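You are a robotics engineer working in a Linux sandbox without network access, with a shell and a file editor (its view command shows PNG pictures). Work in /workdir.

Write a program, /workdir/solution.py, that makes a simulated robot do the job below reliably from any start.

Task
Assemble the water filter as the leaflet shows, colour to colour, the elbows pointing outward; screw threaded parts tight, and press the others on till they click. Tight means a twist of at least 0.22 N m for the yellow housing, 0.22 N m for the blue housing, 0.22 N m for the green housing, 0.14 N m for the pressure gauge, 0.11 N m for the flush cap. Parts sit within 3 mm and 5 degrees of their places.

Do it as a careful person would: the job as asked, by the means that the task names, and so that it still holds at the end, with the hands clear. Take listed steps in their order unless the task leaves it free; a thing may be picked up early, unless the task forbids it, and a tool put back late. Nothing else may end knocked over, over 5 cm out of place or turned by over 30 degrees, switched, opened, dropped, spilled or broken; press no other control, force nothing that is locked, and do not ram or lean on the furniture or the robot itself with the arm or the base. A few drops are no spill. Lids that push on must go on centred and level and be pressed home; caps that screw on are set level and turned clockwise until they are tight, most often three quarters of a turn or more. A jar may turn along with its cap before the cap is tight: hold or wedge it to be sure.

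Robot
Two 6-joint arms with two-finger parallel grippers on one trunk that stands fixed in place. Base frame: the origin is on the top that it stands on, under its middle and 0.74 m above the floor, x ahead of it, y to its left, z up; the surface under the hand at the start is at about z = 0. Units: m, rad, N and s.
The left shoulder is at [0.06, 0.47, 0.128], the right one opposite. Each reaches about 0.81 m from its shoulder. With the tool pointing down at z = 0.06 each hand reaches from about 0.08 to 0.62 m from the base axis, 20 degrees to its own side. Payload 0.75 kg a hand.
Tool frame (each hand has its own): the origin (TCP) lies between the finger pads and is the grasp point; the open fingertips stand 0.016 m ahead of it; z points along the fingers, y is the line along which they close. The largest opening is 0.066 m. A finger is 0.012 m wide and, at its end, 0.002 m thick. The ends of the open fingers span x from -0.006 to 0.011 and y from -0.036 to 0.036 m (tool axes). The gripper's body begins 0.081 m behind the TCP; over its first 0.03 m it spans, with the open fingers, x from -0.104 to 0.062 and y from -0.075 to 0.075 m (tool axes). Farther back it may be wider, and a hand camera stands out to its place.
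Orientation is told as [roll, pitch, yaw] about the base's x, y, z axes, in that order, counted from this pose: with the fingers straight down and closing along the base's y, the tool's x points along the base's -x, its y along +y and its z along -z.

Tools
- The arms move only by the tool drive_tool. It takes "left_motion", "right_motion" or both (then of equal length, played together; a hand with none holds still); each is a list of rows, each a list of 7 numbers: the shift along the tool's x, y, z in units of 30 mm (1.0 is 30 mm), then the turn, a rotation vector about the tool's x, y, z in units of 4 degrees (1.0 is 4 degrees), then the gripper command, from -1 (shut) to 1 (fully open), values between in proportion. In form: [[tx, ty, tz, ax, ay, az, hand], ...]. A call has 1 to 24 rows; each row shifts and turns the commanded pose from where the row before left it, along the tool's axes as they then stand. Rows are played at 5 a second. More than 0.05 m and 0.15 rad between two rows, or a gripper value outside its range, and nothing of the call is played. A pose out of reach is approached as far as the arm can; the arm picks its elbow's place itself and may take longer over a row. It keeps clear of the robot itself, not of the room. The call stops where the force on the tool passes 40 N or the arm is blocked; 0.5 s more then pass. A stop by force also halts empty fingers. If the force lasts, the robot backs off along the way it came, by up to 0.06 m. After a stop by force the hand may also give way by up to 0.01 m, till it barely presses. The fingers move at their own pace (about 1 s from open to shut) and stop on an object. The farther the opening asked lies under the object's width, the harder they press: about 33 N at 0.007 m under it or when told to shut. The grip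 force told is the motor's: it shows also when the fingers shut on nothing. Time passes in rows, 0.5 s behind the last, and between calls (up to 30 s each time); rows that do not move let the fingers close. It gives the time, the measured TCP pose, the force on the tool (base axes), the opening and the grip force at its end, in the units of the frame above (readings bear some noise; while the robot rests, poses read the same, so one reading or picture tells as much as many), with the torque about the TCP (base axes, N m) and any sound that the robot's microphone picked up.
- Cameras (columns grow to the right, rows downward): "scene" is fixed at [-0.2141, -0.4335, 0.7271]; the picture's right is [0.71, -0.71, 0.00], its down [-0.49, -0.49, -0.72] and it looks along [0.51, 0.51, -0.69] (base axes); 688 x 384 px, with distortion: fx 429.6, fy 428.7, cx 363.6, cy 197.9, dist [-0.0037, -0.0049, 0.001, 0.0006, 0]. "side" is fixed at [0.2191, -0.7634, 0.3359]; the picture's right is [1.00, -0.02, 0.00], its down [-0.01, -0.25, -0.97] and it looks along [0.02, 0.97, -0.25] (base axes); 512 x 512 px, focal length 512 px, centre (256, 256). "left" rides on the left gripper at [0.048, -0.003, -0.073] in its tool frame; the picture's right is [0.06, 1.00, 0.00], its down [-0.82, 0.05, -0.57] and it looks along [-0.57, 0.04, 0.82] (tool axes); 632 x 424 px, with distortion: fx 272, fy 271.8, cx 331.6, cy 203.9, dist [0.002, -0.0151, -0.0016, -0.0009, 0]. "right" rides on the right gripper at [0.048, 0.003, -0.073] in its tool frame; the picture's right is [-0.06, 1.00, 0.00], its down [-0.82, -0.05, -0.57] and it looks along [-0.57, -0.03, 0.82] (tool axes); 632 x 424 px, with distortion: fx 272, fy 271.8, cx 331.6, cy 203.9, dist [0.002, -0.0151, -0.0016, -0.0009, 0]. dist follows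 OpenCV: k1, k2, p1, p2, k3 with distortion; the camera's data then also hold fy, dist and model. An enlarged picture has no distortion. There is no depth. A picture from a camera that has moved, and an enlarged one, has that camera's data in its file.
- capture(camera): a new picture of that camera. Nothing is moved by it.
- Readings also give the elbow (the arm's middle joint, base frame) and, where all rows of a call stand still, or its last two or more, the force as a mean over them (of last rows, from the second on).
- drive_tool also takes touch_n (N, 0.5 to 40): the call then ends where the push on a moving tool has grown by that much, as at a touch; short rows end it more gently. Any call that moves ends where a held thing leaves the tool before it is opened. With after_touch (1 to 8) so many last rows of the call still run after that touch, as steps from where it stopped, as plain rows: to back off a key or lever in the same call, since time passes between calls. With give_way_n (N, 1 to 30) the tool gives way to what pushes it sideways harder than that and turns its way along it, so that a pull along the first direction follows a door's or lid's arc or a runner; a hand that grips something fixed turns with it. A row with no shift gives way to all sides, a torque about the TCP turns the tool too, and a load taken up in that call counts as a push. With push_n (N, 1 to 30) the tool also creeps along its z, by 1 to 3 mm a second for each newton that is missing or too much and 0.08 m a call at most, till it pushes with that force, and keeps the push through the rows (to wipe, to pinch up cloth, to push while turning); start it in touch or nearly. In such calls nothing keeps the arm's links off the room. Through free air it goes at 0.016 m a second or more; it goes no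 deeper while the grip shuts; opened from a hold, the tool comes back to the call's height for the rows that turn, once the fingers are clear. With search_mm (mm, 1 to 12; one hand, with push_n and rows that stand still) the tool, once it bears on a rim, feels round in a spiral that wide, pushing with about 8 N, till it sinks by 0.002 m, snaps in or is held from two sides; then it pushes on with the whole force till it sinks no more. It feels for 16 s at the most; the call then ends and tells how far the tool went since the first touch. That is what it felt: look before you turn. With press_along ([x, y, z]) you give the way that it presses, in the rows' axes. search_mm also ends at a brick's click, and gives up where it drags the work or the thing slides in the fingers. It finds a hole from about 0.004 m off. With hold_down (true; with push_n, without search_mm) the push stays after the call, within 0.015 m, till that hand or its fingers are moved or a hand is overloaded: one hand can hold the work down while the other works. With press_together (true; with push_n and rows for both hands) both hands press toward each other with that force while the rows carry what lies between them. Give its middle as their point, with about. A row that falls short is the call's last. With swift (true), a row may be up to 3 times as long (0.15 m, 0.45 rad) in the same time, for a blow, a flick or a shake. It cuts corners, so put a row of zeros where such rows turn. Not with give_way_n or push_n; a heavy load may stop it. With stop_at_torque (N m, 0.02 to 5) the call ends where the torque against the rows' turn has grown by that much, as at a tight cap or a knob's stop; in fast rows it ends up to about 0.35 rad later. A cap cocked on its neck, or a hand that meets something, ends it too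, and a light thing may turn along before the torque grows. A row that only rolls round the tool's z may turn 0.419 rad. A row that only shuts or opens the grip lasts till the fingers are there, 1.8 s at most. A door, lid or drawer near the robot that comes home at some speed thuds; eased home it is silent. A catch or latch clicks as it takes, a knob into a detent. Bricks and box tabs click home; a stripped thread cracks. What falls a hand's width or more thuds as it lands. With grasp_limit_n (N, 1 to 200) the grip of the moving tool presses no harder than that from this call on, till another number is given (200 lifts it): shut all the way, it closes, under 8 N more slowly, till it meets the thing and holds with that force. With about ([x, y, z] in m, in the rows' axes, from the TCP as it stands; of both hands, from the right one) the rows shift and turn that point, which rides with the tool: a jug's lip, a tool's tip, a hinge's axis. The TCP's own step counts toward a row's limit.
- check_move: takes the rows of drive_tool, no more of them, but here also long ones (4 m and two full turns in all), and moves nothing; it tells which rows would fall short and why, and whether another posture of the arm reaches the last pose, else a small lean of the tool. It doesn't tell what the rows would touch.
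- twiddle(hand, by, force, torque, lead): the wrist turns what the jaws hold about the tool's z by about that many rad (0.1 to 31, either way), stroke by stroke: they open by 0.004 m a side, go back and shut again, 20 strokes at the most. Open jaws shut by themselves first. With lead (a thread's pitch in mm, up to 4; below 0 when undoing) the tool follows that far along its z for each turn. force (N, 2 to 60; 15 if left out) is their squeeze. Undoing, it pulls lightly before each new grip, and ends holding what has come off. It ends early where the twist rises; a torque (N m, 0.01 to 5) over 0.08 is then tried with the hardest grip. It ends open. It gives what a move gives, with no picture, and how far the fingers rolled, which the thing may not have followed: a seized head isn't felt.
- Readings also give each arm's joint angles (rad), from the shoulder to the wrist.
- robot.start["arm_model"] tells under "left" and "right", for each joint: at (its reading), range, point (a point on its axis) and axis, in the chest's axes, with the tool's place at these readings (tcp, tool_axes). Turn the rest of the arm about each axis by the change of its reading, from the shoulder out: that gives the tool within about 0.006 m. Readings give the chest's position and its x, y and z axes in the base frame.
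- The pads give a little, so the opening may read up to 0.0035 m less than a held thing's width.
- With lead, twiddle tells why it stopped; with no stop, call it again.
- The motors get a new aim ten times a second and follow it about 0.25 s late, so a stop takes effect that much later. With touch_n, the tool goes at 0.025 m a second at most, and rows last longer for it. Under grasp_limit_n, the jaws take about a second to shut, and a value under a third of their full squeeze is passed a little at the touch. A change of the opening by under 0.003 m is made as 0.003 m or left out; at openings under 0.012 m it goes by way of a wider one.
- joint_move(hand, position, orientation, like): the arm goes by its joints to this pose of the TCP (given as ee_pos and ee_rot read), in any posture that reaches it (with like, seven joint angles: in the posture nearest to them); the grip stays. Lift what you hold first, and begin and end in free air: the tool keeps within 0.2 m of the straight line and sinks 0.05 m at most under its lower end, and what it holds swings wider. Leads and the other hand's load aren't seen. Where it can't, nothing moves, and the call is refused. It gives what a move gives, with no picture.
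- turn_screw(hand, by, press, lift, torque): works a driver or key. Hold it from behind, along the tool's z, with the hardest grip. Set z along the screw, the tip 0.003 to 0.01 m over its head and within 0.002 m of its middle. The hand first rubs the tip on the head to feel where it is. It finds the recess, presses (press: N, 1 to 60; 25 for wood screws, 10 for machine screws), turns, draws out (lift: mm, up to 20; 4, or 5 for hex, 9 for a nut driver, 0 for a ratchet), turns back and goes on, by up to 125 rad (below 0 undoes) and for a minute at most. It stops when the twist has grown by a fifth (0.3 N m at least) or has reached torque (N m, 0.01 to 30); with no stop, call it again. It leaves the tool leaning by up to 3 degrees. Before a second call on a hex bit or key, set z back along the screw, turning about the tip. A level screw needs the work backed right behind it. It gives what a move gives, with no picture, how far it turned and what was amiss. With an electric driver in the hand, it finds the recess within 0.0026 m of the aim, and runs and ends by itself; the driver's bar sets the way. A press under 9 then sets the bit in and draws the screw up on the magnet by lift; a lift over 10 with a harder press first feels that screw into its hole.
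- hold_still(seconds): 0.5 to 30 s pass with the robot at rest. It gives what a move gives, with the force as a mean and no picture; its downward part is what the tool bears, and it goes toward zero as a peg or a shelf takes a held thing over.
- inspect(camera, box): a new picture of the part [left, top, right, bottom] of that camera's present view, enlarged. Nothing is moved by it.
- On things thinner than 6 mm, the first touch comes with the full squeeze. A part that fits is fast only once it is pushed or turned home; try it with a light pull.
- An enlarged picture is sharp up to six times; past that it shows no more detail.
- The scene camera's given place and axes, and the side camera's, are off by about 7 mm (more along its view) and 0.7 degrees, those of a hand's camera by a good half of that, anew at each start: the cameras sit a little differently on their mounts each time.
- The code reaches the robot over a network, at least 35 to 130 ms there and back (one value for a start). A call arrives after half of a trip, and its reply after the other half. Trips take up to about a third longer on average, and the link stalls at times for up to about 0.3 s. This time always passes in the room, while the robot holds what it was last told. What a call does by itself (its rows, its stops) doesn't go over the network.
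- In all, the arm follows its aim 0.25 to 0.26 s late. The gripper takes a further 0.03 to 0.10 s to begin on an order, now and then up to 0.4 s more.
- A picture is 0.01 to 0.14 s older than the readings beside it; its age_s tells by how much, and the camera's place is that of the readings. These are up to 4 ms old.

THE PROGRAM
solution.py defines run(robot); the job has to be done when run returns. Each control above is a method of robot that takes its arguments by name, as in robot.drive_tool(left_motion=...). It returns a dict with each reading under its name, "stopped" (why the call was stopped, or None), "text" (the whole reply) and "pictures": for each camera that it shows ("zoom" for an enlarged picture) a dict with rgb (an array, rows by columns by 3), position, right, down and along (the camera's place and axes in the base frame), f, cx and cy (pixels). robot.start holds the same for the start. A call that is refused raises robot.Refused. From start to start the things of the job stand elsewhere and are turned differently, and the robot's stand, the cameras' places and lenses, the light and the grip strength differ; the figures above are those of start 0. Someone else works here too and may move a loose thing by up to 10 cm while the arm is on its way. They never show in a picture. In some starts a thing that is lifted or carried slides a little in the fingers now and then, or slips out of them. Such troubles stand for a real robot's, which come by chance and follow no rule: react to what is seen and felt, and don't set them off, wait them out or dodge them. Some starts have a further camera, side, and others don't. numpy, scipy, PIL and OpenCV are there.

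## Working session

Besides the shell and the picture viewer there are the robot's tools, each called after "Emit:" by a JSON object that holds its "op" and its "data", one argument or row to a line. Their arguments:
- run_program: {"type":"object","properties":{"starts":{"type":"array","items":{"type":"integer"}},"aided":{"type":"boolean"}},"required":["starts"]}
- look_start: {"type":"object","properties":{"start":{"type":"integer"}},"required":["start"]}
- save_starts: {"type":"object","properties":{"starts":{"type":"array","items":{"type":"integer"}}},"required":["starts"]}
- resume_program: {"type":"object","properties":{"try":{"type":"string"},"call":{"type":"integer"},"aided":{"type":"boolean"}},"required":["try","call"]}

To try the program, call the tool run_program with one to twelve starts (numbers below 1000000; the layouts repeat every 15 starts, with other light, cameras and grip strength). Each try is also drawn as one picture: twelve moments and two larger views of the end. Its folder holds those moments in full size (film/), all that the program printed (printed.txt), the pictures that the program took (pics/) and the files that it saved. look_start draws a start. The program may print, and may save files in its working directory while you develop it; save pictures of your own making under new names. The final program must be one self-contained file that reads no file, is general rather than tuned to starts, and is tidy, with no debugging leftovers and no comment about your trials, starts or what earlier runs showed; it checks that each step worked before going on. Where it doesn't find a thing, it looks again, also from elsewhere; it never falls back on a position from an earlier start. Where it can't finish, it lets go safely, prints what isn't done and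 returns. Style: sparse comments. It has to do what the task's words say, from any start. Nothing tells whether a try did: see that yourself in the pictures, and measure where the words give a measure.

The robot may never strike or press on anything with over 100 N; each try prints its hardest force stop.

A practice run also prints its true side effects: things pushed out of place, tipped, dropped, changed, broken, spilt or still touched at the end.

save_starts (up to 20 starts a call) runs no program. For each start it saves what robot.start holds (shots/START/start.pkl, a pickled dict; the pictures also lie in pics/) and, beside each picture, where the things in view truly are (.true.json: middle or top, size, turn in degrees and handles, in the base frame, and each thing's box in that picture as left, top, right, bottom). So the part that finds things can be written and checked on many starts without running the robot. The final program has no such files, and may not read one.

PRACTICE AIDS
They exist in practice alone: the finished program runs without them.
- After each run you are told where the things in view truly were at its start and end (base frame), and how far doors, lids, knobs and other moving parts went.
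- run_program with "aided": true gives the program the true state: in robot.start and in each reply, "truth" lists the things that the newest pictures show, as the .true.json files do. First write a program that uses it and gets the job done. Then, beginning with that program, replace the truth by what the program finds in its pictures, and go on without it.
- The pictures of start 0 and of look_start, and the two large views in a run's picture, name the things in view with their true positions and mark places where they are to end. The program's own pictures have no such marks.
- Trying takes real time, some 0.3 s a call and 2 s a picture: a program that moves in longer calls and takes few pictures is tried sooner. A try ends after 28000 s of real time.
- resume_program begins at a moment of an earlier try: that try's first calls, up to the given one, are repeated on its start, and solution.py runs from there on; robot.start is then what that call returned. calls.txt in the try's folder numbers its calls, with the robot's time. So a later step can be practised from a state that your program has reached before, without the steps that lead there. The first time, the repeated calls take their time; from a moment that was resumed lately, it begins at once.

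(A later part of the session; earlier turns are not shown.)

```bash
cd /workdir && cat src/80_job.py
```

```text
class Job:
    PITCH = 0.002

    def __init__(self, robot):
        self.seats = leaflet_steps()
        self.bench = Bench(robot, [seat.name for seat in self.seats])
        self.arm = self.part = self.grip = self.tried = None

    def holding(self):
        width, opening = self.part.shape.width, self.arm.opening
        if self.part.across:
            return 0.6 * min(width, self.part.across) < opening < self.part.opening - 0.005
        return 0.8 * width - 0.002 < opening < width + 0.004

    @property
    def grip_depth(self):
        """How far the part can slide down between the pads before it falls."""
        return TIP - self.grip(self.part.shape.skin)[:, 2].min()

    @property
    def leeway(self):
        return max(0, self.grip_depth - 0.027)

    def see(self, spread=0.005):
        """Measures the part where it stands."""
        part, view = self.part, self.bench.picture(self.arm, self.part)
        tilt = 0.1 if part.shape is RING and part.pose.tilt > 0.1 else 1e-4
        spreads = [spread, spread, 0.0015, tilt, tilt, 0.2 if part.shape.period or part.fallen else 1e-4]
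        steps = (0, -1.8 * spread, 1.8 * spread)
        starts = [(x, y, 0, 0, 0, 0) for x in steps for y in steps]
        fit = best_fit(view, part.shape, part.pose, spreads, starts, pivot=part.middle)
        log('   see', fit.pose.minus(part.pose) * 1000, fit.count, fit.share); dbg(view, part, fit.pose, 'see')
        if fit.count < (15 if fit.share > 0.25 else 50):
            raise Trouble('it is not where it was')
        part.pose = fit.pose

    def see_in_hand(self, seat=None):
        """Measures the part in the fingers and, if it is near, the seat."""
        arm, shape = self.arm, self.part.shape
        if arm.empty or seat and not self.holding():
            raise Trouble('it is not in the fingers')
        view, tool = self.bench.picture(arm, self.part), arm.tool
        spreads = np.array([0.003, 0.0007, 0.003, min(0.008, shape.sway), shape.sway, 0.1 if shape.period > np.pi else 1e-4])
        slides = [np.r_[tool.R @ X * x - Z * down, tool.R @ Y * sway * shape.sway]
                  for down in np.arange(0, max(0.009, self.grip_depth), 0.004)
                  for x, sway in ((0, 0), (0.004, 0), (-0.004, 0), (0, 1.5), (0, -1.5))[:5 if down < 0.009 else 1]]
        held = Fit(view, shape, tool @ self.grip, spreads * [0.3, 1, 0.3, 1, 0.4, 1], (5, 3, 2), tool(PAD), tool.R)
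        spreads[2] = max(0.003, self.grip_depth / 4)
        slid = best_fit(view, shape, tool @ self.grip, spreads, slides, pivot=tool(PAD), axes=tool.R)
        fit = slid if slid.count > 1.15 * held.count + 5 else held
        log('   in hand', (tool.inv @ fit.pose).minus(self.grip) * 1000, fit.count, fit.share, held.count, slid.count)
        if fit.count < 12 or fit.share < 0.2:
            dbg(view, self.part, fit.pose, 'lost')
            if seat:
                raise Trouble('it has slid in the fingers')
            return
        self.grip = tool.inv @ fit.pose
        dbg(view, self.part, fit.pose, 'hand', tp=tool.p, tR=tool.R)
        if seat:
            view.hide(fit.pose(shape.skin))
            self.see_seat(view, seat)

    def see_seat(self, view, seat):
        """Measures the hand against the manifold, or against the housing that bears the seat."""
        arm, tool, base = self.arm, self.arm.tool, seat.base and seat.base.part
        hide_fingers(view, arm)
        for other in self.bench.parts:
            if other.pose and other is not self.part and other.shape is not RING and not base:
                view.hide(other.pose(other.shape.skin))
        looks, pose = (base.shape, base.pose) if base else (lambda eye: DISCS, self.bench.manifold)
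        mark = Fit(view, looks, pose, [0.002, 0.002, 0.0002 if base else 0.002] + [0.003] * 3, (6, 3, 2), tool.p)
        log('   fix', (pose @ mark.pose.inv @ tool).minus(tool) * 1000, mark.count, mark.share)
        if mark.share < 0.2 and mark.wanted > 30:
            raise Trouble('its seat is not where it was')
        if mark.count >= 15:
            arm.fix = (pose @ mark.pose.inv @ tool).minus(arm.chain.pose(arm.q + arm.offsets))
        if base: dbg(view, base, mark.pose, 'base')

    def clear_of(self, pose, hand):
        """The lift that takes the fingers off the part."""
        return Z * (pose(self.part.shape.hull)[:, 2].max() + 0.025 - (pose @ hand)(PAD)[2])

    def grip_pose(self, hand):
        """The tool's pose for a grip, kept from digging into what the part lies on."""
        tool = self.part.pose @ hand
        lowest = tool(hand_points(self.part.opening)[-8:])[:, 2].min()
        return tool if self.bench.on_rack(self.part.pose) else tool.moved(Z * max(0, self.part.floor - lowest))

    def close_on(self, hand):
        """Brings the open fingers down round the part and shuts them."""
        arm, part = self.arm, self.part
        arm.width, up = part.opening, self.clear_of(part.pose, hand)
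        for _ in range(3):
            hover = (part.pose @ hand).moved(up)
            self.bench.travel(arm, arm.within_reach(hover, hover(PAD)) or hover)
            self.see()
            if norm((part.pose @ hand)(PAD) + up - arm.tool(PAD)) < 0.006:
                break
        short = Z * part.straight
        arm.lower(self.grip_pose(hand).moved(short), PAD, 0.002)
        self.see(0.002)
        if norm(self.grip_pose(hand)(PAD) + short - arm.tool(PAD)) > 0.0018:
            arm.lower(self.grip_pose(hand).moved(short), PAD, 0.0012)
        if short.any():
            arm.sink(PAD, self.grip_pose(hand)(PAD)[2])
        log('   at grip', (self.grip_pose(hand)(PAD) - arm.tool(PAD)) * 1000)
        self.shut(hand)

    def shut(self, hand, limit=200):
        arm, part = self.arm, self.part
        arm.jaws(0, limit)
        if not self.holding():
            raise Trouble('the fingers missed it')
        self.grip = hand.inv.nudged((arm.tool.inv @ part.pose).minus(hand.inv) * [1, 0, 1, 0, 1, part.shape.period > np.pi])
        log('   shut', arm.opening * 1000, self.grip.minus(hand.inv) * 1000)

    def lift(self):
        high = self.arm.tool.moved(Z * (0.02 + self.leeway))
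        self.arm.move(self.arm.within_reach(high, high(self.grip.p)) or high, 0.01)

    def take(self, leg):
        """Picks the part up; if it slides far as it is lifted, it is put back and gripped anew."""
        self.bench.use(leg.arm)
        self.arm, self.tried, self.part.across = leg.arm, self.part.pose @ leg.hand, leg.width
        self.arm.fix = np.zeros(6)
        self.close_on(leg.hand)
        for attempt in range(0 if self.part.threaded else 3):
            if attempt:
                self.set_down(self.part.pose)
                self.close_on(leg.hand)
            depth = self.grip_depth
            self.lift()
            self.see_in_hand()
            if self.holding() and depth - self.grip_depth < 0.008:
                break
        self.tried = None

    def at(self, target, rise=0.0):
        return target.moved(Z * rise) @ self.grip.inv

    def carry(self, target, rise):
        goal, load = self.at(target, rise + self.leeway), self.grip(self.part.shape.skin)
        goal = self.arm.within_reach(goal, goal(self.grip.p)) or goal
        self.bench.travel(self.arm, goal, [self.part], np.r_[load, load + Z * self.leeway])

    def let_go(self, pose, force=0):
        arm, shape = self.arm, self.part.shape
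        arm.relax(force)
        arm.jaws(0.014 if shape is RING else self.part.opening)
        self.part.pose, self.grip = pose, None
        arm.move(arm.tool.moved(self.clear_of(pose, pose.inv @ arm.tool)), 0.012)

    def set_down(self, target):
        self.carry(target, 0.02)
        self.see_in_hand()
        self.arm.move(self.at(target, -0.002), 0.004, touching=True)
        self.let_go(target.nudged((self.arm.tool @ self.grip).minus(target) * [1, 1, 0, 0, 0, 1]))

    def height(self, target):
        return self.arm.tool(self.grip.p)[2] - target.p[2]

    def enter(self, seat, target):
        """Lowers the part onto its pin or neck; gives the place to aim at."""
        arm, sleeved = self.arm, seat.passing > seat.entry
        self.carry(target, seat.passing + 0.02)
        self.see_in_hand(seat)
        if sleeved:
            above = self.at(target, seat.passing + 0.006)
            arm.move(arm.within_reach(above, above(self.grip.p)) or above, 0.005)
            arm.move(self.at(target, seat.passing - 0.012), 0.004, touching=True)
            if self.height(target) > seat.passing - 0.005:
                raise Trouble('it does not go over the cartridge')
        for attempt in range(8):
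            aim = target.moved(heading(attempt * 2.4) * 0.001 * (attempt > 1))
            arm.move(self.at(aim, seat.entry + 0.012), 0.008)
            self.see_in_hand(seat)
            if self.part.shape is RING:
                if arm.lower(self.at(target, NECK + 0.002 + max(0, TIP - self.grip.p[2])), self.grip.p):
                    return target
                continue
            arm.lower(self.at(aim, seat.entry + (0.008 if sleeved else 0.003)), self.grip.p)
            arm.move(self.at(aim, seat.entry - 0.003), 0.002, touching=True, rest=1)
            first = self.height(target)
            log('   touch', (arm.tool(self.grip.p) - target.p) * 1000, arm.force, tr(self.part.name))
            if sleeved:
                return aim
            if first > seat.entry + 0.005:
                raise Trouble('something is on its seat')
            arm.push(arm.joints_for(self.at(aim, seat.entry - 0.009)), self.grip.p, 2)
            log('   probe', (arm.tool(self.grip.p) - target.p) * 1000, arm.force, tr(self.part.name))
            sunk = self.height(target) < min(first - 0.002, seat.entry - 0.0058)
            if sunk and norm((arm.tool(self.grip.p) - aim.p)[:2]) < 0.0035:
                return aim
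        raise Trouble('it does not go on')

    def bear_down(self, goal, point, pushes, steer=0.0):
        """Presses a point of the tool down with each force and sideways shift in turn, until the click."""
        arm, drift = self.arm, np.zeros(3)
        out = unit((goal.p - arm.chain.shoulder) * [1, 1, 0])
        for force, ahead, aside in pushes:
            if arm.clicked:
                break
            try:
                arm.push(arm.joints_for(goal.moved(drift + ahead * out + aside * np.cross(Z, out))), point, force)
            except Trouble:
                break
            miss = goal(point) - arm.tool(point)
            if not arm.clicked and (norm(miss[:2]) > 0.007 or miss[2] > 0.008):
                raise Trouble('it slides off its pin')
            drift += steer * miss * [1, 1, 0]
            log('   push', force, ahead, aside, (arm.tool(point) - goal(point)) * 1000, arm.force, arm.clicked, tr(self.part.name))

    def press_in_fingers(self, seat, aim, leg):
        """A part that does not click is let go, which sets it straight on its pin, and gripped anew."""
        arm = self.arm
        pushes = [(force, 0.013 * leg.lean, 0) for force in (4, 9, 14, 19, 24, 28)]
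        if seat.entry > 0.015:
            rocking = (0.003, 0), (-0.003, 0), (0.006, 0), (-0.006, 0), (0, 0.008), (0, -0.008), (0, 0)
            pushes += [(30, *shift) for shift in rocking]
        for attempt in range(3):
            if attempt:
                self.see_seated(aim)
                arm.lower(self.part.pose @ leg.hand, PAD, 0.001)
                self.shut(leg.hand)
            self.bear_down(self.at(aim, 0.002), self.grip.p, pushes)
            self.let_go(aim, 5 * arm.clicked)
            if arm.clicked:
                return

    def press_on_top(self, seat, aim, leg):
        arm, shape = self.arm, self.part.shape
        self.align(aim, leg.hand)
        if self.part.pose.p[2] - aim.p[2] > seat.entry - 0.003:
            raise Trouble('it has not gone onto its pin')
        arm.jaws(0, 15)
        corner = Z * TIP + X * 0.004 * (leg.lean > 0)
        top = Pose(aim.p + Z * (shape.height + 0.001), (aim @ leg.hand).R) @ Pose(-corner)
        arm.lower(top.moved(Z * 0.006), corner, 0.001)
        self.bear_down(top, corner, [(force, 0.013 * leg.lean, 0) for force in (4, 8, 12, 16, 20, 24, 28, 32)], 0.7)
        arm.relax()
        arm.move(top.moved(Z * 0.01))
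        arm.jaws(shape.opening)

    def press(self, seat, aim, leg):
        """Presses a round part home in the fingers, any other with the shut fingertips on its top."""
        arm = self.arm
        if self.part.shape.period:
            self.let_go(aim)
        else:
            self.press_in_fingers(seat, aim, leg)
        if not arm.clicked:
            self.press_on_top(seat, aim, leg)
        if not arm.clicked:
            raise Trouble('it does not click')
        off = self.see_seated(aim, 0.003)
        if off[2] > 0.004 or abs(off[5]) > 0.08:
            raise Trouble('it does not sit right')

    def align(self, home, hand):
        """Turns a part on its pin until it points the right way; once clicked on it no longer turns."""
        arm = self.arm
        for _ in range(5):
            error = self.see_seated(home)[5]
            if abs(error) < 0.03:
                return
            arm.lower(self.part.pose @ hand, PAD, 0.001)
            self.shut(hand, 15)
            self.turn(arm.tool, home.p, error, touching=True, rest=1)
            self.let_go(self.part.pose)
        raise Trouble('it does not point the right way')

    def seat_ring(self, home):
        """A ring that hangs on its neck is pushed in at its low side and down at its high side."""
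        arm = self.arm
        for _ in range(4):
            off = self.see_seated(home)
            if off[2] < 0.0028 and self.part.pose.tilt < 0.13:
                return
            low, planner = unit(self.part.pose.R[:, 2] * [1, 1, 0]), Planner(self.bench, self.part)
            tips = min((Pose(home.p + Z * 0.025, tool_axes(bearing(low) + side)) @ Pose(-Z * TIP)
                        for side in (np.pi / 2, -np.pi / 2)), key=lambda tool: planner.cost(arm, tool))
            arm.jaws(0, 15)
            beside = 0.035 + max(0.004, norm(off[:2]))
            for out, stroke in ((beside, [(beside, 0.022), (0.028, 0.0235), (0.034, 0.022)]), (-0.026, [(-0.026, 0.021)])):
                self.bench.travel(arm, tips.moved(low * out))
                arm.lower(tips.moved(low * out - Z * 0.005), Z * TIP, 0.001)
                for reach, depth in (*stroke, (out, 0)):
                    arm.move(tips.moved(low * reach - Z * depth), 0.004, touching=True)
            arm.jaws(0.04)
        raise Trouble('it hangs on the neck')

    def turn(self, start, centre, angle, force=0, **options):
        """Turns the hand clockwise from a pose about an upright axis, following the thread; False at a stop."""
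        parts = np.linspace(0, angle, 2 + int(abs(angle) / 0.12))[1:]
        way = [start.spun(centre, -Z * part).moved(-Z * max(part, 0) * self.PITCH / (2 * np.pi)) for part in parts]
        way = map(self.arm.joints_for, way)
        return self.arm.follow([q + force * self.arm.give(q, PAD) for q in way], **options)

    def tighten(self, centre, twist):
        """Winds the wrist up in small steps with the hardest grip; True once the part bears the twist."""
        arm = self.arm
        arm.jaws(0)
        start, lead = arm.tool, arm.aim - arm.q
        for angle in np.arange(1, 11) * 0.015:
            arm.command([arm.joints_for(start.spun(centre, -Z * angle)) + lead], rest=1)
            log('   tighten', angle, arm.twist, (arm.tool.minus(start)[5] + angle) * 1000)
            if arm.twist > twist and arm.tool.minus(start)[5] + angle > 0.025:
                return True
        return False

    def screw(self, seat, aim, lean):
        arm, part, home = self.arm, self.part, self.bench.manifold @ seat.local
        yaw, length = Planner(self.bench, part).stroke(arm, home, lean)
        hand, rise = part.shape.hand(yaw, lean), np.clip(self.height(home), 0, seat.entry)
        start, tight = self.at(aim, rise), False
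        log('   stroke', yaw, length)
        for _ in range(int(40 / max(length, 0.7))):
            part.threaded, part.pose = True, home.moved(Z * rise)
            arm.jaws(0, 0.5 / part.shape.width)
            if not self.holding():
                raise Trouble('the fingers missed it')
            self.grip = arm.tool.inv @ part.pose
            free = self.turn(start, home.p, length, 3, touching=True, stop_at_torque=0.18)
            log('   turned', free, arm.twist, (arm.tool(self.grip.p) - home.p) * 1000, tr(part.name))
            tight = (not free or arm.twist > 0.2) and self.tighten(home.p, 0.15 + 1.5 * seat.twist)
            if tight:
                break
            rise = np.clip(self.height(home), 0, rise)
            arm.relax()
            arm.jaws(part.shape.opening)
            start = home.moved(Z * rise) @ hand
            done = (bearing(start.R[:, 1]) - bearing(arm.tool.R[:, 1]) + 0.3) % (2 * np.pi) - 0.3
            self.turn(start.spun(home.p, -Z * done), home.p, -done)
            arm.lower(start, PAD, 0.001, 0.006)
        self.let_go(home)
        rise = self.see_seated(home, 0.003)[2]
        part.threaded = rise < seat.entry - 0.002
        if not tight or rise > 0.0035:
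            raise Trouble('it does not screw down tight')

    def see_seated(self, home, expected=np.inf):
        """Measures how far the part is off its place; also from elsewhere if that is unclear, too low or higher than expected."""
        arm, part, bench, back, found = self.arm, self.part, self.bench, self.arm.tool, []
        tilt = 0.15 if part.shape is RING else 1e-4
        spreads = [0.0006 + 0.01 * tilt] * 2 + [0.004, tilt, tilt, 0.2 if part.shape.period else 1e-4]
        hung = [np.r_[0.004 * low + 0.007 * Z, 0.3 * np.cross(Z, low)] for low in (X, Y, -X, -Y)]
        hung.append(np.r_[part.pose.p - home.p, np.cross(Z, part.pose.R[:, 2])])
        starts = [np.zeros(6)] + (hung if part.shape is RING else [np.r_[0.006 * Z, 0, 0, 0]])
        for sight in (None, (0, 0.3), (1.2, 0.2), (-1.2, 0.2)):
            view = bench.look(arm, part.middle, *sight, home.p[2] + part.shape.height + 0.04) if sight else bench.picture(arm)
            fit = view and best_fit(view, part.shape, home, spreads, starts, pivot=home(part.shape.middle))
            if fit: log('   seated', fit.pose.minus(home) * 1000, fit.count, fit.share, tr(part.name)); dbg(view, part, fit.pose, 'seated')
            if fit and fit.count >= 25 and fit.share >= (0.42 if part.shape is RING or part.shape.period > np.pi else 0.22):
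                found.append(fit.pose.minus(home))
                if -0.0025 < found[0][2] < expected:
                    break
        if not found:
            raise Trouble('it is not on its seat')
        part.pose = home.nudged(np.median(found, 0))
        if sight:
            bench.travel(arm, back)
        return part.pose.minus(home)

    def fetch(self, seat):
        """Gets the part into a grip that suits its seat, standing it up or handing it over on the table if need be."""
        for _ in range(7):
            leg = Planner(self.bench, self.part).plan(seat)
            self.take(leg)
            if leg.final:
                return leg
            self.set_down(leg.target)
        raise Trouble('no hand gets it to its seat')

    def caught_on(self, part):
        """The seat whose neck a loose ring has fallen over, if any."""
        local = self.bench.manifold.inv(part.pose.p)
        necks = [seat for seat in self.seats if part.shape is RING and seat.name == part.name]
        return next((seat for seat in necks if norm((local - seat.local.p)[:2]) < 0.018), None)

    def fit(self, seat):
        home = self.bench.manifold @ seat.local
        loose = [part for part in self.bench.parts if part.name == seat.name and part.pose and not part.seat]
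        if not loose:
            raise Trouble('it was not found')
        self.part = part = min(loose, key=lambda p: (self.caught_on(p) not in (seat, None), norm(p.pose.p - home.p)))
        if self.caught_on(part) is seat:
            self.arm = min(self.bench.arms, key=lambda arm: norm(arm.chain.shoulder - home.p))
            self.bench.use(self.arm)
            self.see_seat(self.bench.look(self.arm, home.p, 0, 0, 0.1) or self.bench.picture(self.arm), seat)
            self.seat_ring(home)
        else:
            leg = self.fetch(seat)
            self.arm.clicked, home = False, leg.target
            aim = home if part.threaded else self.enter(seat, home)
            if seat.twist:
                self.screw(seat, aim, leg.lean)
            elif part.shape is RING:
                self.let_go(aim)
                self.seat_ring(aim)
            else:
                self.press(seat, aim, leg)
        log('END', seat.label, tr(part.name))
        part.pose, part.seat, seat.part, self.part = home, seat, part, None

    def put_away(self):
        """Takes the part in the fingers back to the table."""
        arm, part = self.arm, self.part
        R = part.pose.R if part.fallen else np.eye(3)
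        self.lift()
        self.see_in_hand()
        part.pose = Pose(arm.tool(self.grip.p), R)
        cost, target = Planner(self.bench, part).resting_place(arm, self.grip.inv, R)
        if cost == np.inf:
            raise Trouble('no room to put it down')
        self.set_down(target)

    def free_hand(self):
        """Lets go after trouble. Where it happened is avoided from then on, and a part on the table is to be found anew."""
        if self.part and self.arm:
            self.bench.mishaps.append((self.arm, self.tried or self.arm.tool))
            carrying = self.grip and not self.part.threaded
            if carrying:
                self.arm.jaws(0)
            if carrying and not self.arm.empty:
                self.put_away()
            else:
                self.arm.relax()
                self.arm.jaws(self.part.opening)
            self.bench.park(self.arm)
            if self.part.floor < 0.01:
                self.part.pose = None
        self.part = self.arm = self.grip = self.tried = None

    def work(self):
        """Does the steps in their order; after any trouble, or a shift of the manifold, all things are found anew."""
        unsure = not self.bench.surveyed
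        for seat in self.seats:
            for _ in range(6):
                try:
                    if unsure:
                        self.free_hand()
                        self.bench.start_up()
                        self.bench.survey()
                    unsure = False
                    if not seat.part:
                        save((self, None)); log('STEP', seat.label)
                        self.fit(seat)
                        unsure = norm(self.arm.fix[:2]) > 0.0035
                    break
                except (Trouble, self.bench.robot.Refused) as trouble:
                    log('TROUBLE', seat.label, trouble, tr(seat.name))
                    print(f'{seat.label}: {trouble}')
                    unsure = True
            else:
                return

    def finish(self):
        """Lets go, takes both hands clear and tells what is not done."""
        for step, *arguments in ((self.free_hand,), *((self.bench.park, arm) for arm in self.bench.arms)):
            try:
                step(*arguments)
            except (Trouble, self.bench.robot.Refused) as trouble:
                print(f'clearing the hands: {trouble}')
        left = [seat.label for seat in self.seats if not seat.part]
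        print('Not done: ' + ', '.join(left) if left else 'The filter is assembled.')
```

```bash
cd /workdir && cat src/20_arm.py && cat dev/e19.py dev/e1.py dev/mk.sh && cat dev/case.py dev/e14.py
```

```text
class Chain:
    """Kinematics of one arm: base yaw, shoulder, elbow and a three-axis wrist."""
    USED = [0, 1, 3, 4, 5, 6]

    def __init__(self, model, chest):
        points = np.array(model['point'])[self.USED] + chest
        upper = points[2] - points[1]
        self.shoulder, self.range = points[1], np.array(model['range'])[self.USED]
        self.spin = np.sign(model['axis'][0][2])
        self.upper, self.fore, self.hand = norm(upper), norm(points[4] - points[2]), norm(model['tcp'] + chest - points[4])
        self.bend = np.arctan2(upper @ heading(self.spin * model['at'][0]), upper[2]) - model['at'][1]

    def links(self, q):
        """The tool's pose, each joint's axis and a point on it."""
        base = turn(Z * self.spin * q[0])
        fore = base @ turn(Y * (q[1] + q[2]))
        roll = fore @ turn(Z * self.spin * q[3])
        hand = roll @ turn(Y * q[4]) @ turn(Z * self.spin * q[5])
        elbow = self.shoulder + self.upper * base @ [np.sin(q[1] + self.bend), 0, np.cos(q[1] + self.bend)]
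        wrist = elbow + self.fore * fore[:, 2]
        axes = [self.spin * Z, base[:, 1], base[:, 1], self.spin * fore[:, 2], roll[:, 1], self.spin * hand[:, 2]]
        return Pose(wrist + self.hand * hand[:, 2], hand), np.array(axes), np.array([self.shoulder] * 2 + [elbow] + [wrist] * 3)

    def pose(self, q):
        return self.links(q)[0]

    def jacobian(self, q, point=None):
        tool, axes, points = self.links(q)
        return np.r_[np.cross(axes, (tool.p if point is None else point) - points).T, axes.T]

    def solve(self, goal):
        span = goal.p - self.hand * goal.R[:, 2] - self.shoulder
        fold = np.arccos(np.clip((span @ span - self.upper ** 2 - self.fore ** 2) / (2 * self.upper * self.fore), -1, 1))
        pitch = np.arctan2(norm(span[:2]), span[2]) - np.arctan2(self.fore * np.sin(fold), self.upper + self.fore * np.cos(fold))
        M = (turn(Z * bearing(span)) @ turn(Y * (pitch + fold))).T @ goal.R
        return np.array([self.spin * bearing(span), pitch - self.bend, fold + self.bend, self.spin * np.arctan2(M[1, 2], M[0, 2]),
                         np.arccos(np.clip(M[2, 2], -1, 1)), self.spin * np.arctan2(M[2, 1], -M[2, 0])])

    def stretch(self, q):
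        return self.upper * np.sin(q[1] + self.bend) + self.fore * np.sin(q[1] + q[2])

    def slack(self, q):
        """How far the joints are from their stops and from singular postures."""
        to_stop = min((q - self.range[:, 0]).min(), (self.range[:, 1] - q).min())
        return min(to_stop - 0.1, q[2] - 0.55, q[4] - 0.3, 4 * (self.stretch(q) - 0.08))


class Arm:
    """Drives one hand to true poses, allowing for joint offsets, sag and friction."""
    FRICTION = np.array([2.5, 13, 7, 3, 3.3, 2.8]) * 1e-3
    STIFFNESS = np.array([43, 265, 227, 10, 37, 10.0])

    def __init__(self, robot, side):
        self.robot, self.side, self.sign = robot, side, SIDES[side]
        self.chain = Chain(robot.start['arm_model'][side], np.array(robot.start['chest position']))
        self.offsets = np.zeros(6)
        self.white = self.partner = None
        self.fix = np.zeros(6)
        self.width, self.clicked = MAX_OPEN, False
        self.read(robot.start)
        self.mount = self.told.inv @ View(robot.start['pictures'][side]).pose
        self.start_over()

    def start_over(self):
        self.leads = np.array([-self.FRICTION, self.FRICTION])
        self.reset_aim()

    def read(self, reply):
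        self.reply = reply
        axes = Rotation.from_euler('xyz', reply[self.side + '_ee_rot']).as_matrix() @ DOWN
        self.told = Pose(reply[self.side + '_ee_pos'], axes)
        self.q = self.chain.solve(self.told)
        self.opening = reply[self.side + '_opening']
        sound = str(reply.get('heard', ''))
        self.clicked = (self.clicked or 'snap' in sound) and 'pop' not in sound

    def tool_at(self, q):
        return self.chain.pose(q + self.offsets).nudged(self.fix)

    def joints_for(self, goal):
        return self.chain.solve(goal.nudged(-self.fix)) - self.offsets

    @property
    def tool(self):
        return self.tool_at(self.q)

    @property
    def empty(self):
        return self.opening < 0.002

    def sag(self, q):
        return np.array([0, -0.06 * self.chain.stretch(q), 0, 0, 0, 0])

    def row(self, shift=(0, 0, 0), spin=(0, 0, 0)):
        grip = np.clip(2 * self.width / MAX_OPEN - 1, -1, 1)
        return [float(v) for v in (*np.divide(shift, 0.03), *np.degrees(spin) / 4, grip)]

    def command(self, aims, rest=0, **options):
        """Sends the joints' aims as rows; False if the arm fell short or stopped at a torque."""
        if not self.aim_known:
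            self.reset_aim()
        rows, last = [], self.chain.pose(self.aim)
        for aim in aims:
            step = last.inv @ self.chain.pose(aim)
            count = 1 + int(max(norm(step.p) / 0.045, norm(unturn(step.R)) / 0.14))
            for part in np.linspace(self.aim, aim, count + 1)[1:]:
                step, last = last.inv @ self.chain.pose(part), self.chain.pose(part)
                rows.append(self.row(step.p, unturn(step.R)))
            self.aim = aim
        rows += [self.row()] * rest
        return all(self.drive(rows[i:i + 24], **options) for i in range(0, len(rows), 24))

    def drive(self, rows, **options):
        reply = self.robot.drive_tool(**{self.side + '_motion': rows}, **options)
        self.read(reply)
        if not reply['stopped'] and 'out of reach' not in reply['text']:
            return True
        self.reset_aim()
        if reply['stopped'] and 'torque grew' not in reply['stopped']:
            # Such a stop also resets the commanded pose of the other arm.
            self.partner.read(self.reply)
            self.partner.reset_aim()
            raise Trouble('the hand was stopped')
        return False

    def allows(self, pose):
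        """Whether the robot comes down to a pose, with a little to spare, or stops short of its own body."""
        pose = pose.moved(0.002 * (unit((self.chain.shoulder - pose.p) * [1, 1, 0]) - Z))
        high, low = self.joints_for(Pose((*pose.p[:2], 0.17), pose.R)), self.joints_for(pose)
        poses = [self.chain.pose(q) for q in (*np.linspace(self.aim, high, 5), low + self.sag(low) + self.leads.mean(0))]
        steps = [a.inv @ b for a, b in zip(poses, poses[1:])]
        rows = [self.row(step.p, unturn(step.R)) for step in steps]
        return 'fall short' not in self.robot.check_move(**{self.side + '_motion': rows})['text']

    def reset_aim(self):
        """Rows are relative, so the commanded pose is set anew wherever it is not known."""
        self.aim = self.q + self.sag(self.q) + self.leads.mean(0)
        if self.aim[2] < 0.4:
            # With the wrist at its stop, an all but straight elbow can only fold the right way.
            self.aim += (0.45 - self.aim[2]) * np.array([0, -0.6, 1, 0, 0, 0])
            self.aim[4] = self.chain.range[4, 1] - 0.03
        pose = self.chain.pose(self.aim)
        angles = Rotation.from_matrix(pose.R @ DOWN).as_euler('xyz')
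        try:
            self.read(self.robot.joint_move(hand=self.side, position=pose.p.tolist(), orientation=angles.tolist(),
                                            like=np.insert(self.aim, 2, 0).tolist()))
            self.aim_known = True
        except self.robot.Refused:
            self.aim_known = False

    def follow(self, way, touching=False, **options):
        """Runs the joints through the given places, each led by its friction and sag."""
        aims, last, run = [], self.q, np.zeros(6)
        self.leads = np.clip(self.leads, -0.06, 0.06)
        lead = np.clip(self.aim - self.q - self.sag(self.q), *self.leads)
        for q in way:
            step, last = q - last, q
            run = np.where(step * run < 0, step, run + step)
            lead = np.where(np.abs(step) > 3e-4, np.where(step > 0, self.leads[1], self.leads[0]), lead)
            aims.append(q + self.sag(q) + lead)
        if not self.command(aims, **options):
            return False
        if not touching and self.chain.stretch(last) > 0.15:
            short = last - self.q
            self.leads += short * np.where(np.abs(short) > 0.012, 0.8, np.clip(np.abs(run) / 0.02, 0, 0.4))
            self.leads[(run > 0).astype(int), np.arange(6)] += 0.15 * np.clip(short, -0.004, 0.004) * (np.abs(run) > 0.02)
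        return True

    def give(self, q, point):
        """How far to aim the joints beyond their places for each newton that a point of the tool is to press down."""
        return -self.chain.jacobian(q, self.chain.pose(q)(point))[2] / self.STIFFNESS

    def push(self, q, point, force):
        lead = self.give(q, point)
        sliding = np.clip(lead / 2e-4, -1, 1) * np.diff(self.leads, axis=0)[0] / 2
        return self.command([q + self.sag(q) + self.leads.mean(0) + sliding + lead * force], rest=2)

    def relax(self, force=0):
        self.command([self.q + self.sag(self.q) + self.leads.mean(0) + force * self.give(self.q, PAD)])

    def line(self, goal, pace=0.025, start=None):
        start = start or self.tool
        gap = goal.minus(start)
        count = int(np.ceil(max(1, norm(gap[:3]) / pace, norm(gap[3:]) / 0.1)))
        return [self.joints_for(start.nudged(gap * part)) for part in np.linspace(0, 1, count + 1)[1:]]

    def swing(self, start, end):
        """A way that is straight in the joints."""
        count = 1 + int(np.abs(end - start).max() / 0.11)
        while True:
            way = np.linspace(start, end, count + 1)
            poses = [self.chain.pose(q) for q in way]
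            longest = max(max(norm(a.p - b.p) / 0.033, norm(a.R - b.R) / 0.16) for a, b in zip(poses, poses[1:]))
            if longest <= 1:
                return list(way[1:])
            count = int(count * longest) + 1

    def within_reach(self, pose, pivot):
        """Leans a pose about a point until the arm reaches it; None if it never does."""
        axis = unit(np.cross(pose.p - self.chain.shoulder, Z))
        for angle in np.arange(0, 0.9, 0.06):
            leaning = pose.spun(pivot, axis * angle)
            if self.chain.slack(self.joints_for(leaning)) > 0:
                return leaning
        return None

    def move(self, goal, pace=0.025, **options):
        self.follow(self.line(goal, pace), **options)

    def lower(self, goal, point, tolerance=0.0006, rise=0.01):
        """Comes down to a pose, each joint from the same side, until a point of the tool is on it."""
        q = self.joints_for(goal)
        up = self.joints_for(goal.moved(Z * rise)) - q
        least = rise * np.array([0.9, 1.2, 1.2, 1.5, 1.5, 1.2])
        up = np.copysign(np.maximum(np.abs(up), least), np.where(np.abs(up) < 1e-3, 1, up))
        for attempt in range(6):
            way = self.line(self.tool_at(q + up), 0.012) + [q + up * part for part in (1, 0.6, 0.25, 0)]
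            if not self.follow(way, touching=True):
                up = up / 3
                continue
            miss = goal(point) - self.tool(point)
            log('      lower', miss * 1000, (q - self.q) * 1000)
            if norm(miss[:2]) < tolerance * (1 + 0.15 * attempt) and abs(miss[2]) < 0.001 + tolerance:
                return True
            if attempt and miss[2] < -0.011:
                self.start_over()
                raise Trouble('something is in the way')
            self.leads += np.clip(q - self.q, -0.008, 0.008) * (0.5 if attempt else 0.9)
        return False

    def sink(self, point, height):
        """Goes on down after lowering, with the joints' leads as they are, until a point of the tool is at a height."""
        for _ in range(3):
            gap = self.tool(point)[2] - height
            if gap > 0.001:
                self.command([self.aim + self.joints_for(self.tool.moved(-Z * gap)) - self.q], rest=1)

    @property
    def twist(self):
        """The clockwise torque that the hand puts on what it holds."""
        return self.reply[self.side + '_torque'][2]

    def jaws(self, width, limit=200):
        self.width = width
        self.drive([self.row()], grasp_limit_n=limit)
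def run(robot):
    job = resume(robot, CASE); b = job.bench; b.surveyed = True
    for a in b.arms: a.width = a.opening; a.start_over()
    for seat, part in zip(job.seats, b.parts): part.pose, part.seat, seat.part = b.manifold @ seat.local, seat, part
    for seat in job.seats:
        if seat.name not in WHICH: continue
        part = job.part = seat.part; home = part.pose; pl = Planner(b, part)
        (c, yaw), arm, lean = min(((pl.best_turn(a, home, np.arange(72) * np.pi / 36, l, 0), a, l) for a in b.arms for l in (0, .05, .1)), key=lambda s: s[0][0] + s[2] * 1000)
        job.arm = arm; b.use(arm); hand = part.shape.hand(yaw, lean); arm.width = part.opening
        b.travel(arm, (home @ hand).moved(job.clear_of(home, hand) + Z * .01)); off = job.see_seated(home); before = tr(part.name)
        arm.lower(home.moved(off[:3] * [1, 1, 0]) @ hand, PAD, 0.0006); arm.jaws(0); arm.relax()
        q0 = arm.q[5]; s = np.sign(arm.chain.jacobian(arm.q)[5, 5]) * -1
        def at(): return np.degrees((arm.q[5] - q0) * s)
        def state(): return '%.2f,%d/%.1f' % (arm.twist, 1000 * (arm.aim[5] - arm.q[5]) * s, at())
        print(part.name, arm.side, lean, round(c, 1), before, arm.opening)
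        for way in (-1, 1):
            out = []
            for _ in range(24):
                arm.command([arm.aim + np.eye(6)[5] * s * way * 0.012], rest=1); out.append(state())
                if way < 0 and at() < -7 or arm.twist > 0.5: break
            b.picture(arm); print('  ', ' '.join(out), [t[1] for t in tr(part.name)], arm.opening)
        arm.relax(); arm.jaws(part.opening); arm.move(arm.tool.moved(job.clear_of(home, hand) + Z * .01), 0.012); part.pose = home
    job.part = None; job.finish()
def run(robot):
    global JOB
    JOB = Job(spy(robot)); full(JOB); JOB.finish()
#!/bin/bash
# usage: mk.sh testfile  -> solution.py = src parts + testfile
cd /workdir; cat src/[1-8]*.py "$@" > solution.py; python3 -m py_compile solution.py && echo built $(wc -l < solution.py)
CASE='090_start109/calib.pkl'; WHICH=('flush cap','pressure gauge','blue housing')
def run(robot):
    job = resume(robot, CASE); job.seats = job.seats[:UNTIL]; full(job); job.finish()
```

```bash
cd /workdir && ls runs | tail -50 && cat dev/rep.sh dev/seg.sh && grep -h -B1 -A0 "tighten\|END" runs/087_start*/log.txt 2>/dev/null | head -5; ls runs/087_start* | head -30
```

```text
083_start79
083_start80
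083_start81
084_start77
084_start80
084_start81
084_start82
084_start83
084_start84
084_start85
084_start86
084_start87
084_start88
084_start89
084_start96
085_start80
086_start80
087_start47
087_start49
087_start65
087_start80
087_start85
087_start90
087_start91
087_start92
087_start93
087_start94
087_start95
087_start97
088_start80
089_start100
089_start101
089_start102
089_start103
089_start104
089_start105
089_start106
089_start107
089_start108
089_start109
089_start110
089_start111
090_start105
090_start109
090_start110
091_start110
092_start109
093_start105
094_start109
095_start109
#!/bin/bash
# short report of the runs whose folders start with $1
cd /workdir; for d in runs/$1*; do echo "== $d $(tail -1 $d/calls.txt)"; grep -E "TROUBLE|MOVED [^s]|EXC|DONE|thud|left the tool|Error|out of reach|crack${2:+|$2}" $d/log.txt | sed -E 's/ +/ /g' | cut -c1-${3:-170} | head -${4:-14}; done
#!/bin/bash
# seg.sh run from to [width] [exclude]
cd /workdir; awk -F'[][]' -v a=$2 -v b=$3 '$2>=a && $2<=b' runs/$1/log.txt | grep -vE "${5:-NOTHING}" | sed -E 's/ +/ /g; s/np.float64//g' | cut -c1-${4:-150}
[110]    seated [-0.61 -0.05 -0.89 -1.58 -8.68  0.  ] 69 0.72 [([0.311, 0.132, 0.038], -140.0, 0)]
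[110] END seal ring on the yellow neck [([0.311, 0.132, 0.038], -140.0, 0)]
--
[133]    seated [ 0.8   0.19 -1.05 49.58 11.95 -0.07] 60 0.64 [([0.313, 0.04, 0.038], -152.0, 0)]
[133] END seal ring on the blue neck [([0.313, 0.04, 0.038], -152.0, 0)]
runs/087_start47:
calls.txt
film
film.png
log.txt
pics
printed.txt
solution.py
state_1017.pkl
state_1045.pkl
state_1089.pkl
state_110.pkl
state_133.pkl
state_158.pkl
state_183.pkl
state_210.pkl
state_272.pkl
state_339.pkl
state_417.pkl
state_475.pkl
state_577.pkl
state_604.pkl
state_632.pkl
state_788.pkl
state_85.pkl
state_929.pkl
study929.pkl
v0089_see.pkl
v0089_see.png
v0091_see.pkl
```

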